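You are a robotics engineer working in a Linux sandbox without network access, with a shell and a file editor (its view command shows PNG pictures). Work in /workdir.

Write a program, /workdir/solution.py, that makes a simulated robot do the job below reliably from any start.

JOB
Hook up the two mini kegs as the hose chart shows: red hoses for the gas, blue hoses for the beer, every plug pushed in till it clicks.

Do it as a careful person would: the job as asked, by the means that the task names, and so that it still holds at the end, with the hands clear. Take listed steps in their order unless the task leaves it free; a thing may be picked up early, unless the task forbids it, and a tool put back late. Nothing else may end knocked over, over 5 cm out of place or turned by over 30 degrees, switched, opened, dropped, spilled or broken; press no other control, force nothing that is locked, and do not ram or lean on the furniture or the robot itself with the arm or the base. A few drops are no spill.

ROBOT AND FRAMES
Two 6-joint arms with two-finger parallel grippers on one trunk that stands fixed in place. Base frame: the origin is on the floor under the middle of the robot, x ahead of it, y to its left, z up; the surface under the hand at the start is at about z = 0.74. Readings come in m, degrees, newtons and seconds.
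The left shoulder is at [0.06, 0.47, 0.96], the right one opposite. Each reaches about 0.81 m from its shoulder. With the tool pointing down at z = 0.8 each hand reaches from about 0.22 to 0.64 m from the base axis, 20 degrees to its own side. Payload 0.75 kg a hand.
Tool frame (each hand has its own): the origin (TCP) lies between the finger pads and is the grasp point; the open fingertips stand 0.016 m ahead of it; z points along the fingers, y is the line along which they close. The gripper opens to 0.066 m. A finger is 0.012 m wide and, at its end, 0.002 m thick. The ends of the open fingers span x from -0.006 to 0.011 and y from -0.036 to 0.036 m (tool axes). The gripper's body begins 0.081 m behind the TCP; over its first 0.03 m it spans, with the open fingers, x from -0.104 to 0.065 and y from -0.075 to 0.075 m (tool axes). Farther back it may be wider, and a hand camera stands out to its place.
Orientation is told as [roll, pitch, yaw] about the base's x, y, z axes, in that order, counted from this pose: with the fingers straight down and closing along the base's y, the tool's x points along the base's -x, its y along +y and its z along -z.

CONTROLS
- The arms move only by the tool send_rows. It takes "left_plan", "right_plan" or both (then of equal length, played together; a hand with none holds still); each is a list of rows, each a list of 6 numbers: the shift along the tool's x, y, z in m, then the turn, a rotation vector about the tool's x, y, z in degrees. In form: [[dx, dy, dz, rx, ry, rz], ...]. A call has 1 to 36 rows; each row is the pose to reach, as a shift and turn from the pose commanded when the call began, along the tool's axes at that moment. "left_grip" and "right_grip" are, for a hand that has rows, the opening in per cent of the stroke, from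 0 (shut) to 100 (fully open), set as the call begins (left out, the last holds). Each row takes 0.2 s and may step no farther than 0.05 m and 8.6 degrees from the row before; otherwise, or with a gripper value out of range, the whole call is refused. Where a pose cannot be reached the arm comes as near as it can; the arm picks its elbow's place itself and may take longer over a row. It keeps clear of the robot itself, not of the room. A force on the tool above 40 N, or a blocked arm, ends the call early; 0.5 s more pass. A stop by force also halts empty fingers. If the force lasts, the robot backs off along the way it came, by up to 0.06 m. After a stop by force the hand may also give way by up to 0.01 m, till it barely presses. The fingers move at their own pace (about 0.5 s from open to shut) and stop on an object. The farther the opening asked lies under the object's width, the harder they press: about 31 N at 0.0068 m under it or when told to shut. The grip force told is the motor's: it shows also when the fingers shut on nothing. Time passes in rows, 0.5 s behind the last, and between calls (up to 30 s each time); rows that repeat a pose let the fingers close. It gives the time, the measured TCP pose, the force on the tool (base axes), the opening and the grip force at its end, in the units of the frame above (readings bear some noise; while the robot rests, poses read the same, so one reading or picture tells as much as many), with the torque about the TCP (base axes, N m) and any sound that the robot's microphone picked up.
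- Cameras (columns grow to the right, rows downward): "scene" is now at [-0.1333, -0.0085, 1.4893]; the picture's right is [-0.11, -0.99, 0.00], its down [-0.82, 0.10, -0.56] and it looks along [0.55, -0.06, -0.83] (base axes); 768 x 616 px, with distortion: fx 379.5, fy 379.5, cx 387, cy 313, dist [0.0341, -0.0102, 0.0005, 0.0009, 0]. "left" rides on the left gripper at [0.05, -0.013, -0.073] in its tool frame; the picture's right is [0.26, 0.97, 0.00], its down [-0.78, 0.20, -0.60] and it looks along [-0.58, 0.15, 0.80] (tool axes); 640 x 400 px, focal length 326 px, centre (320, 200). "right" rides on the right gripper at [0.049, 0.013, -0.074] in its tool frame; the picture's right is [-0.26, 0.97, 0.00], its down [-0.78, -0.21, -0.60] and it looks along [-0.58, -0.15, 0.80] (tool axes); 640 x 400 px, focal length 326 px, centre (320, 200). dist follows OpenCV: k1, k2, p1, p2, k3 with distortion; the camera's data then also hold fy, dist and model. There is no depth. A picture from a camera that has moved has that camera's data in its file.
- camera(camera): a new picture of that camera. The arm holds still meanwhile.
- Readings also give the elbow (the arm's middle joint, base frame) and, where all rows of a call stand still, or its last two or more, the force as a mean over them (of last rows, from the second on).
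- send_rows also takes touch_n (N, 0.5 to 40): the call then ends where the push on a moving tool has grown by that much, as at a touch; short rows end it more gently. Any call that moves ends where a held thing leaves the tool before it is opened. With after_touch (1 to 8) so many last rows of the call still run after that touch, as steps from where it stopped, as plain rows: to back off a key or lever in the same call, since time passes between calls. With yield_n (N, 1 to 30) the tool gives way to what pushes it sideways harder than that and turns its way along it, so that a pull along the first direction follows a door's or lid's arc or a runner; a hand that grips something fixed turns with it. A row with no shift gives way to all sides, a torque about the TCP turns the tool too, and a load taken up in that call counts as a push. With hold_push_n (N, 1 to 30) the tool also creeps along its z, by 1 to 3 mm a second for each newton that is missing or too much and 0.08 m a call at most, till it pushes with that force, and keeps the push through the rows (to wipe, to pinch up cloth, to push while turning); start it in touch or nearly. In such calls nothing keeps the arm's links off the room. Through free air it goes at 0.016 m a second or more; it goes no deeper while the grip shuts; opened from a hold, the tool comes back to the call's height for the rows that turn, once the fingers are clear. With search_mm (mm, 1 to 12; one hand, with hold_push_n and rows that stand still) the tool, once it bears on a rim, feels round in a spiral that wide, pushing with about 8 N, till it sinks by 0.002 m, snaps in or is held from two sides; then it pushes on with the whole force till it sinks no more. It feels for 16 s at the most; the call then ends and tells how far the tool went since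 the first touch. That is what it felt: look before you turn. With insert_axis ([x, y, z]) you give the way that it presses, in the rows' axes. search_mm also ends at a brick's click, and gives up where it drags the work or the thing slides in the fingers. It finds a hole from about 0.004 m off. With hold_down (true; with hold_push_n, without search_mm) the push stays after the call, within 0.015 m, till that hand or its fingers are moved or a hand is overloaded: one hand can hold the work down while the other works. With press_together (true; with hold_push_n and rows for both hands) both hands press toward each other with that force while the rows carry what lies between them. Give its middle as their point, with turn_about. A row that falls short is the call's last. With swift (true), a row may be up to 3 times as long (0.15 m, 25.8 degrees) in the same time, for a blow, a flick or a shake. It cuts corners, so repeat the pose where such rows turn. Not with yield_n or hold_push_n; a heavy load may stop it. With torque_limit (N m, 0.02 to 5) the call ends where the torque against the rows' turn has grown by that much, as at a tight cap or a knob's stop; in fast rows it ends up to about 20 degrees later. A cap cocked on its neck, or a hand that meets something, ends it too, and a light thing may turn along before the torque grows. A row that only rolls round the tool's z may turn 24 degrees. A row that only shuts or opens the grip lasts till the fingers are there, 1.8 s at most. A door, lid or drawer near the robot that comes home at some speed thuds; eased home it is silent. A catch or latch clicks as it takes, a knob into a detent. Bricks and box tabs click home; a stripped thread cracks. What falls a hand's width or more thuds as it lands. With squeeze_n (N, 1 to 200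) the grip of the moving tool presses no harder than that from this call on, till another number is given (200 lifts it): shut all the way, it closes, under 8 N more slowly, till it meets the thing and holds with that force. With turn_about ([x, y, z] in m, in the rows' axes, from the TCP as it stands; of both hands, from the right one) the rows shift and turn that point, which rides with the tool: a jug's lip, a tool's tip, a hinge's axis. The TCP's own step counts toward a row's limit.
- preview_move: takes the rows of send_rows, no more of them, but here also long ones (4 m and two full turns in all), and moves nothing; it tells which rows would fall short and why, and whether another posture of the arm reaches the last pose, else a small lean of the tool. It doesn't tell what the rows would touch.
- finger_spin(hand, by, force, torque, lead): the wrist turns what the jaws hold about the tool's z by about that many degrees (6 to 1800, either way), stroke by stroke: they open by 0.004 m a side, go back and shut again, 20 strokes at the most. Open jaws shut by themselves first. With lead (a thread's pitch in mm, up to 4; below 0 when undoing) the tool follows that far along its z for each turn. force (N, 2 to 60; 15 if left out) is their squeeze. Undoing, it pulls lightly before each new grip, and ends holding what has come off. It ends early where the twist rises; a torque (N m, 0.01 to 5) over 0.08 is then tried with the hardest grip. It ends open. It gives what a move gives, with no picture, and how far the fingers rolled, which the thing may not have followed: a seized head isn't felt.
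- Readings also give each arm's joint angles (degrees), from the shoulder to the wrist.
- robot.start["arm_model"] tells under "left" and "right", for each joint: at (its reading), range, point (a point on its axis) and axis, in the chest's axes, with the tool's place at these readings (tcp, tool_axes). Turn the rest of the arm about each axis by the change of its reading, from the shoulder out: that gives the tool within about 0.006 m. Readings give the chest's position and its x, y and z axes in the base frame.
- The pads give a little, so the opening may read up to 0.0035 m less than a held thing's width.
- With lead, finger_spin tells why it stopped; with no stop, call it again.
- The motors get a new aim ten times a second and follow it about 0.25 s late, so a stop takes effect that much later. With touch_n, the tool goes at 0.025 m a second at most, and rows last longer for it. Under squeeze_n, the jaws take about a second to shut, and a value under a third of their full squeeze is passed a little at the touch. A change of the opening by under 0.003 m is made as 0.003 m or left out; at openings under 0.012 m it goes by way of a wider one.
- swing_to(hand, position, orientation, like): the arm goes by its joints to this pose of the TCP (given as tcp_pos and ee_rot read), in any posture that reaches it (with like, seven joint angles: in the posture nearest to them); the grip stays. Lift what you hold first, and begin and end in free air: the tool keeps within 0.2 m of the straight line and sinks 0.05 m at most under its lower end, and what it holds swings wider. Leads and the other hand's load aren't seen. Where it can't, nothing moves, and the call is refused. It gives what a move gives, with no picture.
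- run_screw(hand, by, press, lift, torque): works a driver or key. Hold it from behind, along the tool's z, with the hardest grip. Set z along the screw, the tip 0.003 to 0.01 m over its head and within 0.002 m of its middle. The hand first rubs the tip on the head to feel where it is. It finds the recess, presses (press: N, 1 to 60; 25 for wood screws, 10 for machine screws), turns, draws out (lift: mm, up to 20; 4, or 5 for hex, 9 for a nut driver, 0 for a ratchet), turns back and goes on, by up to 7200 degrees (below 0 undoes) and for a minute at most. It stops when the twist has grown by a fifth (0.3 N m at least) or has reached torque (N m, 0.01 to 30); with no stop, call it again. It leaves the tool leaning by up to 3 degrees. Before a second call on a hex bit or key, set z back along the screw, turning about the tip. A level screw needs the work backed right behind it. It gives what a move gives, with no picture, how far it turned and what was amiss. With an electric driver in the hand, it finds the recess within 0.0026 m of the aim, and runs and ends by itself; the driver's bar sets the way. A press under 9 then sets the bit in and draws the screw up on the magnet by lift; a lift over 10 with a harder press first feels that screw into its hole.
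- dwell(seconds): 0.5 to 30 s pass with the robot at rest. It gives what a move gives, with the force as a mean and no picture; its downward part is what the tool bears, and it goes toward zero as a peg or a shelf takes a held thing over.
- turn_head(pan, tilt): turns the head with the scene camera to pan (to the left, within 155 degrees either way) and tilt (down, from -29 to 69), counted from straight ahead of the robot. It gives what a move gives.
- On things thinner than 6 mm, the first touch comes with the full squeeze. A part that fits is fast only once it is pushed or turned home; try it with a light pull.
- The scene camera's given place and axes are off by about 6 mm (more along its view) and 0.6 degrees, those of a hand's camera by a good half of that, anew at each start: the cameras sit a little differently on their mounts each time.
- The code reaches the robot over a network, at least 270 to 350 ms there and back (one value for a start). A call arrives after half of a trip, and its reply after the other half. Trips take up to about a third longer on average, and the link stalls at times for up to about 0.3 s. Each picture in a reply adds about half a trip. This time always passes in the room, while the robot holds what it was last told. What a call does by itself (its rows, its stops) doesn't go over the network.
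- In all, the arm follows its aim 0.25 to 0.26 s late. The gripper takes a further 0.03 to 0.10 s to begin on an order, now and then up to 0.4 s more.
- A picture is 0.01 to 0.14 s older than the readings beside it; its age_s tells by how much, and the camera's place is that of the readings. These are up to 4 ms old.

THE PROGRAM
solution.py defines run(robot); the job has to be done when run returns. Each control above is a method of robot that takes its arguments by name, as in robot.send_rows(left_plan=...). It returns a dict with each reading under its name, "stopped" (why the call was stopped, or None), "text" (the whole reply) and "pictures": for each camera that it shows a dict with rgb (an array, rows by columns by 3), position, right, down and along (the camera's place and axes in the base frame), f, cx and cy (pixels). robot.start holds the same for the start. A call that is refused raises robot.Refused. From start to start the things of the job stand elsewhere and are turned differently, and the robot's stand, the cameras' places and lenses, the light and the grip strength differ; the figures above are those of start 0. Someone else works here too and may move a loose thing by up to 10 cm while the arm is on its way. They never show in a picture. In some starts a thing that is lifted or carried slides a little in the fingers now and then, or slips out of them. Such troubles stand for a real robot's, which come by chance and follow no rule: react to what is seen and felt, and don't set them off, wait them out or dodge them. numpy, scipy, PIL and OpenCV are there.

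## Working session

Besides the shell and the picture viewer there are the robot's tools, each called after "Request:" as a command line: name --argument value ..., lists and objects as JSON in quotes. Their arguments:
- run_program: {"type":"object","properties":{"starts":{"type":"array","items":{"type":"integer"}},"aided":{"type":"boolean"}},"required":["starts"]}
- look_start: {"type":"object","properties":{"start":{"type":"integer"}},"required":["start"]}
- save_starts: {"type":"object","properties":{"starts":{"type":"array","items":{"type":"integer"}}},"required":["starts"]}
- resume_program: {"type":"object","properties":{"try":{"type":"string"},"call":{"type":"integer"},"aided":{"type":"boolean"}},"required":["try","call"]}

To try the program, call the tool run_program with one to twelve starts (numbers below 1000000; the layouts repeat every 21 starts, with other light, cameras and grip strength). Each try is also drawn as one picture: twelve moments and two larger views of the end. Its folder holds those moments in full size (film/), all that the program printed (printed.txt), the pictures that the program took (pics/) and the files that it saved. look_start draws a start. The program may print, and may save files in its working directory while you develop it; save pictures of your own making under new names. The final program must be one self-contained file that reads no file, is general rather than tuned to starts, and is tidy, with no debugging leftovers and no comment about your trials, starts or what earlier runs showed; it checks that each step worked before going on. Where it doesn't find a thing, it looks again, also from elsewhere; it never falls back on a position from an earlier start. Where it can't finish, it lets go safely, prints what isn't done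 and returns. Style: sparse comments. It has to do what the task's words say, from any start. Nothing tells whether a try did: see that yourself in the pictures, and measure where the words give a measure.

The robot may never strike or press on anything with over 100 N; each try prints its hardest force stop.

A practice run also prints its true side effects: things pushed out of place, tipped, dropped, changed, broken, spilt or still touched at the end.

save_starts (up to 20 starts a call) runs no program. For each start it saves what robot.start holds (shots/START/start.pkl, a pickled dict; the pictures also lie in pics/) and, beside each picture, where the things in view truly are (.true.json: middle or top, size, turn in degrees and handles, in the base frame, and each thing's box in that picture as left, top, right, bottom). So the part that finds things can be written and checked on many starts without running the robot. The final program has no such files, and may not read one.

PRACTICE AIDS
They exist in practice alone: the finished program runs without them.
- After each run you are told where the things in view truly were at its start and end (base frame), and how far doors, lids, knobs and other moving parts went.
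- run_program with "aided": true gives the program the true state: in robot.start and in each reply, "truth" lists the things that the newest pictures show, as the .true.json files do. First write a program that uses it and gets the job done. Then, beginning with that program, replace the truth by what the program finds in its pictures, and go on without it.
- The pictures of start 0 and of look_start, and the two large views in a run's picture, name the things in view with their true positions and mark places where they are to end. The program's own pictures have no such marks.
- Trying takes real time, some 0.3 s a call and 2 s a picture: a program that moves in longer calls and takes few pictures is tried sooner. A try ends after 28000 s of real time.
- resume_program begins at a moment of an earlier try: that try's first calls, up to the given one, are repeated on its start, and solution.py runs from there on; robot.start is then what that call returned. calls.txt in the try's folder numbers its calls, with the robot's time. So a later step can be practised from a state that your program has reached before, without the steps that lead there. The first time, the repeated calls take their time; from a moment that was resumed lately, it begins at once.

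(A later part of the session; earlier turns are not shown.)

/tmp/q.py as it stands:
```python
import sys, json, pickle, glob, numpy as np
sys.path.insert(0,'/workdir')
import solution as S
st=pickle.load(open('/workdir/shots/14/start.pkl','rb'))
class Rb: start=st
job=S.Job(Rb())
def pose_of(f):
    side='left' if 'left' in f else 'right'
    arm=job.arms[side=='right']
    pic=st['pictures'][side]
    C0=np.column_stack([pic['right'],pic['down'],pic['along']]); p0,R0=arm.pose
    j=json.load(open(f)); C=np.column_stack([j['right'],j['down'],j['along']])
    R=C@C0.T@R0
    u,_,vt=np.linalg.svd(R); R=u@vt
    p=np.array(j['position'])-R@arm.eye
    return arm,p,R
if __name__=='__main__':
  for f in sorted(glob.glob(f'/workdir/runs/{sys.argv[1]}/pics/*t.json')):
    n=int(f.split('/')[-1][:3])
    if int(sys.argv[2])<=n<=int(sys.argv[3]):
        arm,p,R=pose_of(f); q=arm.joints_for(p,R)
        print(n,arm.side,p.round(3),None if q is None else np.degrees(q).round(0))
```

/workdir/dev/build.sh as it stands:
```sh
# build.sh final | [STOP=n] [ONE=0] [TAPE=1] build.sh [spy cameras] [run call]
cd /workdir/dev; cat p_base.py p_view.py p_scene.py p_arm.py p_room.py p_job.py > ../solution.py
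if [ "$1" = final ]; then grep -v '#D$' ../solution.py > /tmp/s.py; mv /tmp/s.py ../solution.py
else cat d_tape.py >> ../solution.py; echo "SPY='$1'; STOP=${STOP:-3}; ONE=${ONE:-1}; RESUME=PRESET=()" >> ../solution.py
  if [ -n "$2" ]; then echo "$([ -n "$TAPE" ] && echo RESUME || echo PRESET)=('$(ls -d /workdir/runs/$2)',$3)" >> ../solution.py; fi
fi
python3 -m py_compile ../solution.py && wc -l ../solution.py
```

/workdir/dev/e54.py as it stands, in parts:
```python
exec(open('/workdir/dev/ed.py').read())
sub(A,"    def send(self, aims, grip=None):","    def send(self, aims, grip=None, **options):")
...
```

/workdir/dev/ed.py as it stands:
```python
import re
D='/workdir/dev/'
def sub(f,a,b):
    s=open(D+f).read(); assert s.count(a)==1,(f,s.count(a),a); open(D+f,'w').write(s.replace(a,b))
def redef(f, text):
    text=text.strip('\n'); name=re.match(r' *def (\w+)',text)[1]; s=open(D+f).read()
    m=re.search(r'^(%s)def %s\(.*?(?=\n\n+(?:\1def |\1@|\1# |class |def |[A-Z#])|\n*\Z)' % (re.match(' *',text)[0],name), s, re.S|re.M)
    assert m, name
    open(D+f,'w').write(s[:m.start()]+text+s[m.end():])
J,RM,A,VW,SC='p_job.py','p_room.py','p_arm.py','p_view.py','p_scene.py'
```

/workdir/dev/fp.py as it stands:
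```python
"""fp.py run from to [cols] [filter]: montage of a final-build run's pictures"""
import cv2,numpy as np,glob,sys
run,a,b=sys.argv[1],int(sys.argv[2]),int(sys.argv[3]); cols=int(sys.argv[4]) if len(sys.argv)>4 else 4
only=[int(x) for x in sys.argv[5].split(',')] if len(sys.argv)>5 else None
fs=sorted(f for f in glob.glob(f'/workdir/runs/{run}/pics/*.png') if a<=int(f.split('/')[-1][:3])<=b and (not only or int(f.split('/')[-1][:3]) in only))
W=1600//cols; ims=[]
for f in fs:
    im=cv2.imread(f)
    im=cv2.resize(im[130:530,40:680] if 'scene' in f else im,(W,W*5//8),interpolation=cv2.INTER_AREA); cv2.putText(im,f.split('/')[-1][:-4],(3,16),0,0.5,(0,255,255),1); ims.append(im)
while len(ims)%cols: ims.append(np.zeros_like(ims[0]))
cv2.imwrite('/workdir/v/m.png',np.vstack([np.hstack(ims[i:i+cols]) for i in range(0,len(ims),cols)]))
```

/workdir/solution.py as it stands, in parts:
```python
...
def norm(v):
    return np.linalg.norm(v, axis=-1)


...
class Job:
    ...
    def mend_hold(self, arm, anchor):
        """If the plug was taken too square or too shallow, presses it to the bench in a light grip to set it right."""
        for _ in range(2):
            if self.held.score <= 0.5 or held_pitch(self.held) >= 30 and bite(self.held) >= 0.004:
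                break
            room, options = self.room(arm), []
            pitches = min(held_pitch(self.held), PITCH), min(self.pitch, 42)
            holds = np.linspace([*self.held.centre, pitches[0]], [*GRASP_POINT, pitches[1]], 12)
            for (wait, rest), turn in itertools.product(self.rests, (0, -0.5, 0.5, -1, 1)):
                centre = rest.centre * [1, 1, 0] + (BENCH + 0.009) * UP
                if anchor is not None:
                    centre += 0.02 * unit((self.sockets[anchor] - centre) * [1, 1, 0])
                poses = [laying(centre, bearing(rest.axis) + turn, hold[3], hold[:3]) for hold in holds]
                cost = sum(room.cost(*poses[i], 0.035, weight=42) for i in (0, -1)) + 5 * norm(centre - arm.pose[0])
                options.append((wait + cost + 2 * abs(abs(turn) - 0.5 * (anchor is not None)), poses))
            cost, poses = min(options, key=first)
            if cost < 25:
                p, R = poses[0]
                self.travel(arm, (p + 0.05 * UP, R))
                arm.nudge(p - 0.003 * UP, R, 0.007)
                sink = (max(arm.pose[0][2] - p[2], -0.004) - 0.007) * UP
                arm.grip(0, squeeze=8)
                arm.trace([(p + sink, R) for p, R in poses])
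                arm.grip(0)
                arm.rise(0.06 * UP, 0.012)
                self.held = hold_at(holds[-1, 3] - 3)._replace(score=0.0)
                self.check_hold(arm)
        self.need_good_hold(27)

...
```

View /workdir/v/m.png

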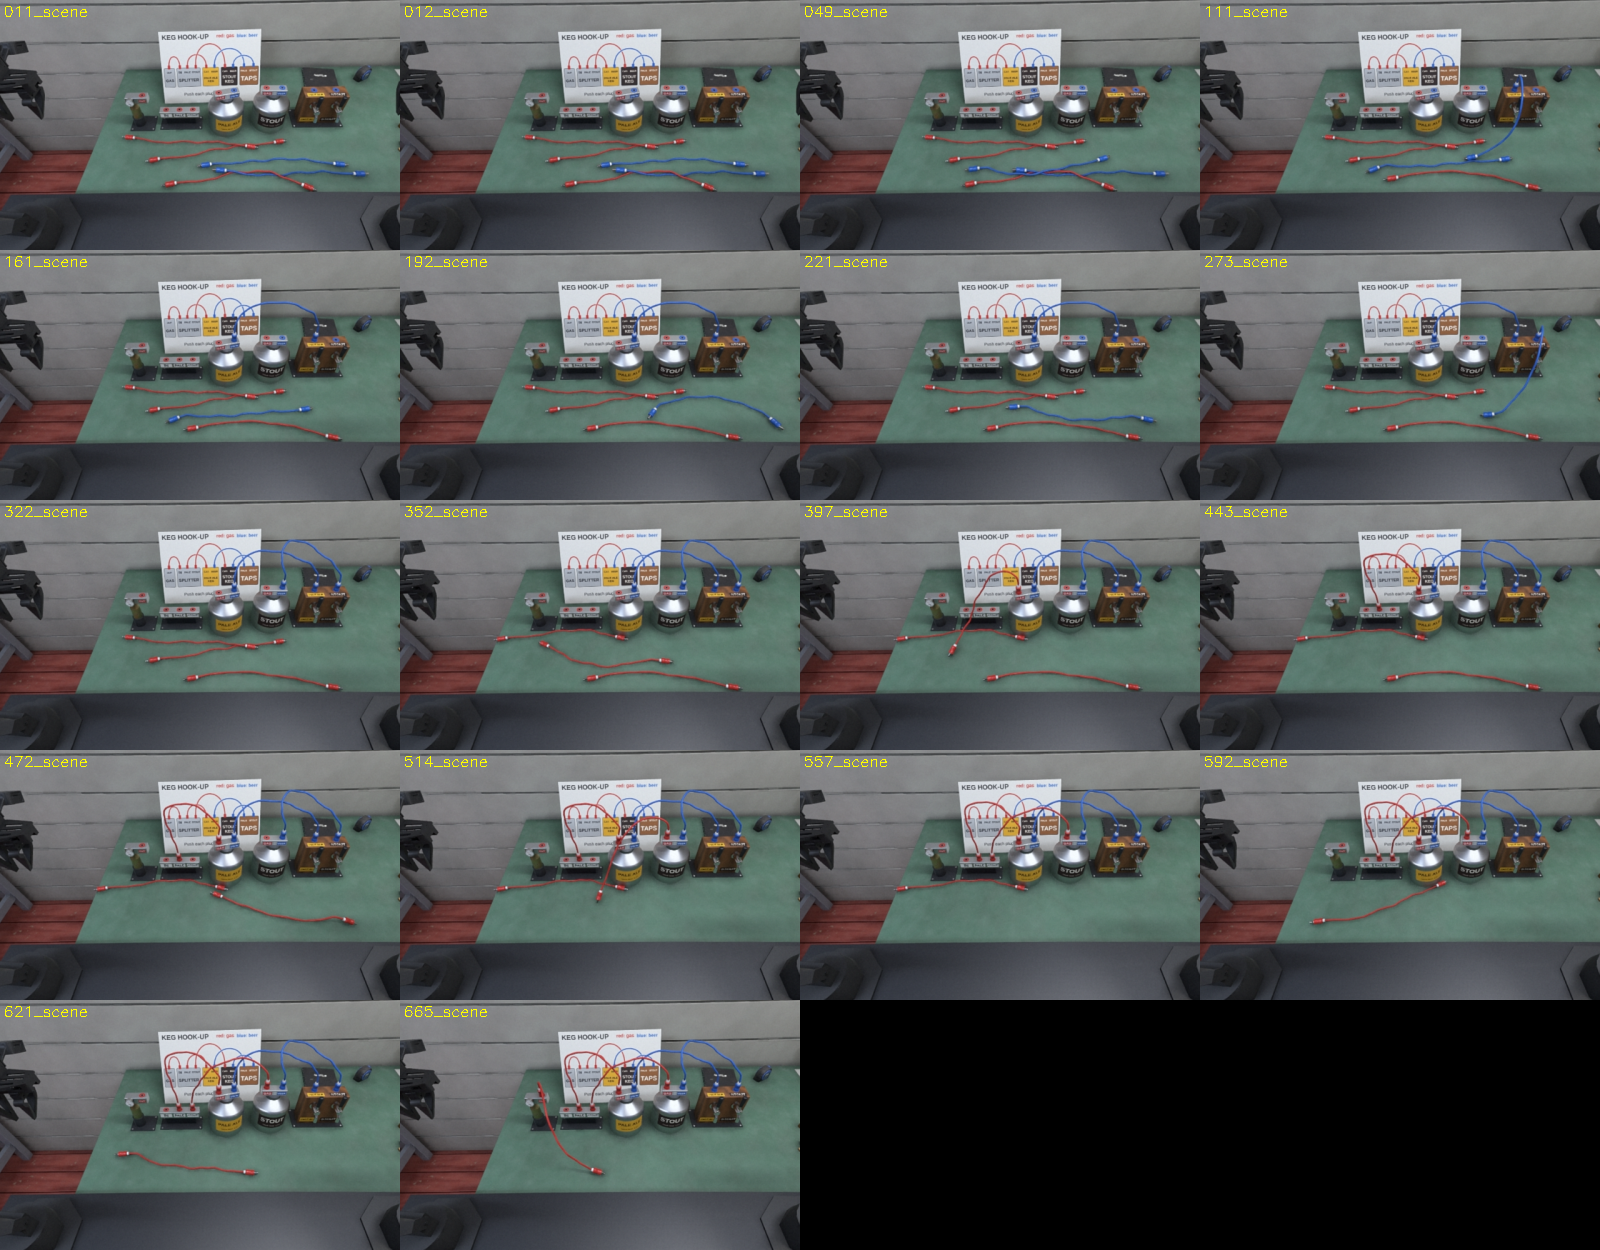

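```bash
cd /workdir; python3 dev/fp.py 064_start3004 192 592 6 194,196,198,200,202,204,205,206,207,208,209,210,211,212,213,214,215,216,559,561,563,565,567,569,570,571,572,573,574,575,576,577,578,579,580,581,582,583,584,585,586; sed -n 160,188p runs/064_start3004/calls.txt | awk '{printf "%s:%s:%s ", $1,$2,substr($4,1,4)}'; echo; sed -n 508,542p runs/064_start3004/calls.txt | awk '{printf "%s:%s:%s ", $1,$2,substr($4,1,4)}'; echo; python3 /tmp/q.py 064_start3004 192 221;  python3 /tmp/q.py 064_start3004 557 592
```

```text
160:365.9:send 161:366.3:came 162:375.2:send 163:375.5:came 164:378.0:send 165:378.4:came 166:380.9:send 167:381.2:came 168:383.3:send 169:383.7:came 170:385.4:send 171:385.7:came 172:387.7:send 173:390.2:send 174:390.6:came 175:395.0:send 176:397.8:send 177:399.2:send 178:401.1:send 179:402.6:send 180:405.1:send 181:406.9:send 182:409.6:send 183:411.0:send 184:412.7:send 185:415.5:send 186:420.0:send 187:421.1:swin 188:421.5:came 
508:1151.5:came 509:1159.1:send 510:1159.4:came 511:1164.5:send 512:1164.8:came 513:1166.7:send 514:1167.1:came 515:1169.2:send 516:1169.5:came 517:1171.4:send 518:1171.8:came 519:1173.8:send 520:1174.1:came 521:1176.0:send 522:1178.4:send 523:1178.8:came 524:1182.6:send 525:1185.5:send 526:1187.0:send 527:1190.7:send 528:1192.1:send 529:1194.5:send 530:1194.9:came 531:1197.8:send 532:1200.6:send 533:1202.0:send 534:1204.5:send 535:1206.4:send 536:1209.1:send 537:1210.5:send 538:1212.2:send 539:1215.0:send 540:1219.0:send 541:1220.2:swin 542:1220.6:came 
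194 right [ 0.304 -0.528  0.859] [ -5.   5. 128. -12.  64. -27.]
196 right [ 0.298 -0.513  0.811] [  9.  18. 129. -27.  63.  -4.]
198 right [ 0.298 -0.528  0.788] [ -4.  15. 134. -17.  48. -27.]
200 right [ 0.291 -0.527  0.771] [ -3.  18. 135. -18.  44. -24.]
202 right [ 0.29  -0.526  0.764] [ -2.  20. 134. -19.  44. -22.]
206 right [ 0.29  -0.525  0.823] [ -2.   9. 133. -16.  56. -27.]
559 left [0.393 0.384 0.845] [ 36.  20. 119. -45.  64.  -7.]
561 left [0.438 0.487 0.86 ] [ -5.  15. 111.   6.  54. -88.]
563 left [0.431 0.478 0.81 ] [ -6.  20. 116.  12.  44. -93.]
565 left [0.432 0.465 0.782] [ -4.  24. 116.  13.  40. -95.]
567 left [0.435 0.46  0.769] [ -3.  26. 115.  14.  38. -95.]
569 left [0.435 0.457 0.761] [ -3.  28. 116.  14.  37. -96.]
572 left [0.433 0.458 0.818] [ -2.  19. 115.  11.  46. -92.]
579 left [0.307 0.347 0.814] [ 47.  25. 120. -30.  71. -24.]
```

View /workdir/v/m.png

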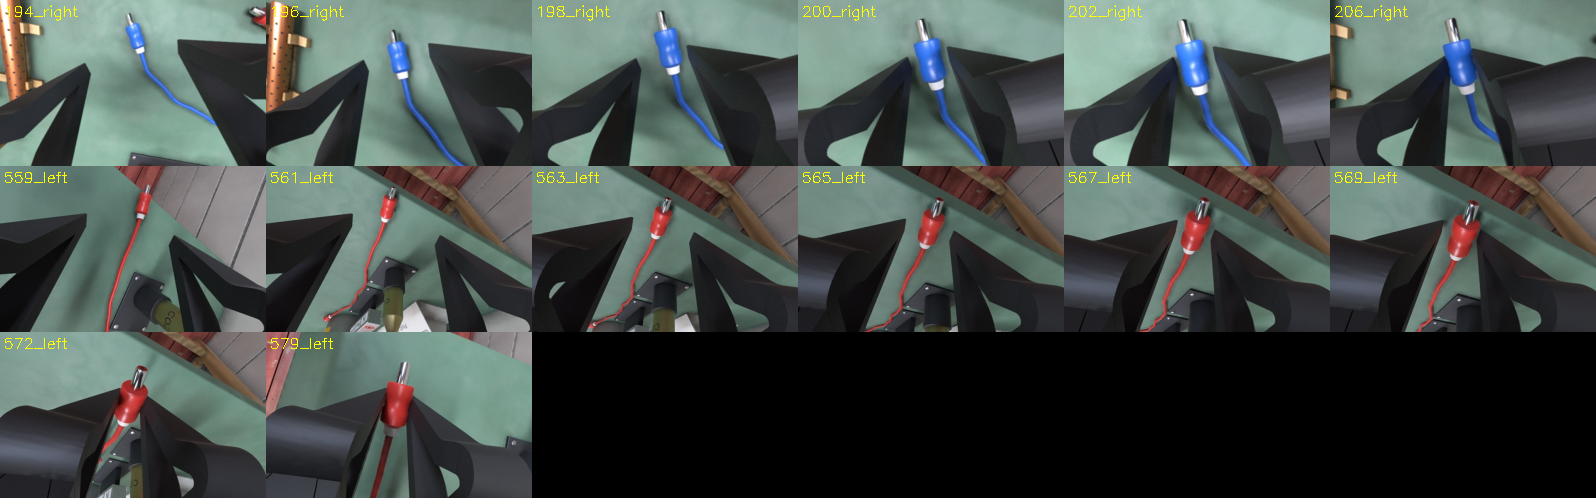

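```bash
cd /workdir; grep -h -B3 -A4 "  pressed" runs/0[345]*/printed.txt | grep -E "MEND|touched|pressed|held" | cut -c1-135 | tail -64
```

```text
294  584   held [ 4.5 -0.8  7.1] pitch 29.5 side -0.8 0.786 0.016 [([0.344, 0.242, 0.807], 100)]
435  870   touched [ 0.0011 -0.0004  0.001 ] [-3.1, 0.1, 22.0]
437  875   pressed [ 0.0065 -0.0055  0.003 ] [-5.8, 0.5, 24.3]
440  879   held [ 3.4 -0.9  4.7] pitch 27.2 side -0.6 0.74 0.016 [([0.336, 0.371, 0.809], 102)]
121  236   touched [-0.0004  0.0016  0.0047] [-6.8, -14.9, 9.0]
123  241   pressed [0.0009 0.004  0.008 ] [3.0, 6.0, 8.0]
126  245   held [-0.3  0.9 13.3] pitch 42.8 side -0.6 0.72 0.017 [([0.307, 0.161, 0.808], 90)]
272  540   touched [ 0.0017 -0.0007  0.0035] [-8.0, 4.4, 15.7]
274  545   pressed [ 0.004  -0.0012  0.002 ] [-6.5, 10.2, 12.0]
277  548   held [ 2.7 -0.5  7.9] pitch 41.0 side -1.0 0.771 0.016 [([0.368, 0.258, 0.802], 91)]
370  741   touched [ 0.0023 -0.0017  0.0039] [-7.7, 14.5, 10.5]
372  746   pressed [ 0.0013 -0.0022  0.0014] [-10.4, 11.3, 6.3]
375  750   held [ 2.1 -1.   5.4] pitch 38.4 side 0.2 0.882 0.017 [([0.28, -0.038, 0.804], 92)]
421  842   touched [ 0.0012 -0.0021  0.0038] [-9.1, 9.8, 19.5]
423  847   pressed [ 0.0015 -0.0027  0.002 ] [-4.5, 8.0, 11.6]
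426  851   held [2.5 0.  8.2] pitch 40.6 side -0.4 0.775 0.016 [([0.299, 0.239, 0.803], 91)]
486  971   touched [ 0.0012 -0.0019  0.0039] [-8.2, 10.9, 13.2]
488  976   pressed [ 0.0022 -0.0021  0.0024] [0.8, -0.2, 8.6]
491  980   held [ 3.3 -1.   9.9] pitch 40.8 side -0.6 0.751 0.016 [([0.324, 0.043, 0.806], 90)]
138  279   touched [ 0.0015  0.0005 -0.0034] [-8.1, -2.2, 5.0]
140  284   pressed [ 0.002  -0.0016 -0.0065] [-9.4, -7.4, 15.2]
143  288   held [1.9 1.1 7.1] pitch 43.2 side -0.0 0.752 0.016 [([0.351, -0.464, 0.809], 91)]
420  857   touched [ 0.0012 -0.0001  0.0018] [-2.6, 1.2, 12.2]
422  862   pressed [ 0.0026 -0.0022  0.0002] [-9.5, 10.9, 10.4]
425  866   held [ 3.  -0.3  4.9] pitch 33.7 side -0.6 0.847 0.016 [([0.403, 0.224, 0.805], 97)]
474  964   touched [ 0.0011 -0.0018 -0.0029] [-8.8, 9.8, 5.9]
476  969   pressed [ 0.0026 -0.0017 -0.0046] [-12.4, 10.7, 9.7]
479  973   held [ 1.7 -0.9 10.1] pitch 41.2 side -0.8 0.802 0.016 [([0.34, 0.112, 0.803], 93)]
365  748   touched [ 0.0043 -0.0051  0.0117] [-6.8, 11.6, 19.0]
367  753   pressed [ 0.0059 -0.0014  0.0099] [-6.6, 8.2, 7.7]
370  757   held [ 5.3 -0.5  7.5] pitch 34.2 side 0.2 0.819 0.016 [([0.297, 0.008, 0.805], 94)]
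403  805   touched [0.002  0.0005 0.0026] [-4.1, 4.6, 15.8]
405  810   pressed [ 0.0009 -0.002  -0.0002] [-10.3, 13.6, 8.8]
408  814   held [ 3.9 -0.9  6.2] pitch 31.0 side -0.9 0.7 0.016 [([0.373, 0.159, 0.805], 101)]
456  913   touched [ 0.0033 -0.0024  0.0058] [-8.7, 13.0, 14.5]
458  918   pressed [ 0.007  -0.0031  0.0084] [-1.2, 1.6, 10.7]
461  921   held [ 1.9 -0.3 10.6] pitch 39.5 side -0.3 0.749 0.016 [([0.323, 0.013, 0.806], 90)]
111  251   touched [0.0009 0.0007 0.001 ] [-6.4, -6.9, 16.3]
113  256   pressed [0.0088 0.008  0.0049] [0.0, -1.2, 20.0]
116  260   held [6.2 0.2 6.4] pitch 25.0 side 0.2 0.741 0.016 [([0.306, -0.269, 0.809], 103)]
443  920   touched [ 0.0021 -0.0017  0.0069] [-9.8, 13.8, 18.4]
445  925   pressed [ 0.0043 -0.0018  0.007 ] [-9.1, 10.2, 11.6]
448  929   held [ 3.  -1.2  6.8] pitch 32.5 side -0.0 0.823 0.016 [([0.296, 0.066, 0.805], 95)]
164  339   touched [ 0.002  -0.0001  0.0018] [-0.4, -1.7, 15.8]
166  344   pressed [ 0.0005  0.0007 -0.0036] [1.3, 2.0, 6.3]
169  348   held [0.9 1.  2.7] pitch 27.8 side -0.1 0.846 0.016 [([0.356, -0.143, 0.813], 106)]
366  752   touched [ 0.0007 -0.0013  0.0034] [-7.2, 10.6, 13.8]
368  757   pressed [ 0.0036 -0.0042  0.0059] [-6.0, 14.0, 12.8]
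371  761   held [ 2.4 -1.6  6.9] pitch 37.3 side -1.6 0.825 0.016 [([0.338, 0.107, 0.803], 91)]
168  334   touched [0.0045 0.0027 0.0046] [2.3, -0.1, 11.5]
170  340   pressed [0.0054 0.0029 0.0059] [1.8, 1.3, 8.0]
173  343   held [2.  0.8 7.1] pitch 34.6 side -0.6 0.759 0.017 [([0.321, 0.048, 0.81], 96)]
388  772   touched [ 0.0031 -0.0015  0.0002] [-4.9, 3.8, 9.3]
390  777   pressed [ 0.0042 -0.0023  0.0004] [-8.1, 3.8, 18.4]
393  781   held [ 3.4 -0.8  8.9] pitch 41.0 side 0.3 0.693 0.016 [([0.415, 0.42, 0.808], 92)]
161  360   touched [0.003  0.0041 0.0082] [-8.2, -11.2, 16.4]
163  366   pressed [0.0046 0.002  0.0077] [2.8, 1.5, 9.4]
166  370   held [3.6 0.8 9.2] pitch 38.4 side -0.2 0.815 0.016 [([0.354, -0.044, 0.807], 90)]
 98  229   touched [0.0017 0.0005 0.0038] [-7.2, -5.1, 19.8]
100  234   pressed [0.0074 0.0055 0.0047] [-1.2, -4.1, 14.9]
103  238   held [4.5 0.8 5.7] pitch 25.6 side 0.7 0.834 0.016 [([0.313, -0.266, 0.808], 101)]
 39  620   touched [ 0.002 -0.     0.002] [-1.3, 0.8, 16.7]
 41  625   pressed [-0.     0.004  0.001] [-0.1, 2.1, 13.3]
 44  629   held [1.6 0.1 3.4] pitch 33.3 side 0.1 0.813 0.016 [([0.339, -0.198, 0.811], 99)]
```

```bash
cd /workdir/dev; cat > /tmp/e2.py <<'EOF'
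exec(open('/workdir/dev/ed.py').read())
sub(J,"""                options.append((wait + cost + 2 * abs(abs(turn)""","""                # Close to its shoulder the arm is too stiff to press gently.
                cost += (max(0, 0.36 - norm((centre - arm.shoulder)[:2])) / 0.02) ** 2
                options.append((wait + cost + 2 * abs(abs(turn)""")
EOF
python3 /tmp/e2.py; sh build.sh final; awk 'length>120' ../solution.py; mkdir -p bak65; cp p_*.py bak65/; cp ../solution.py final65.py; grep -c SABOT ../solution.py
```

```text
1723 ../solution.py
0
```

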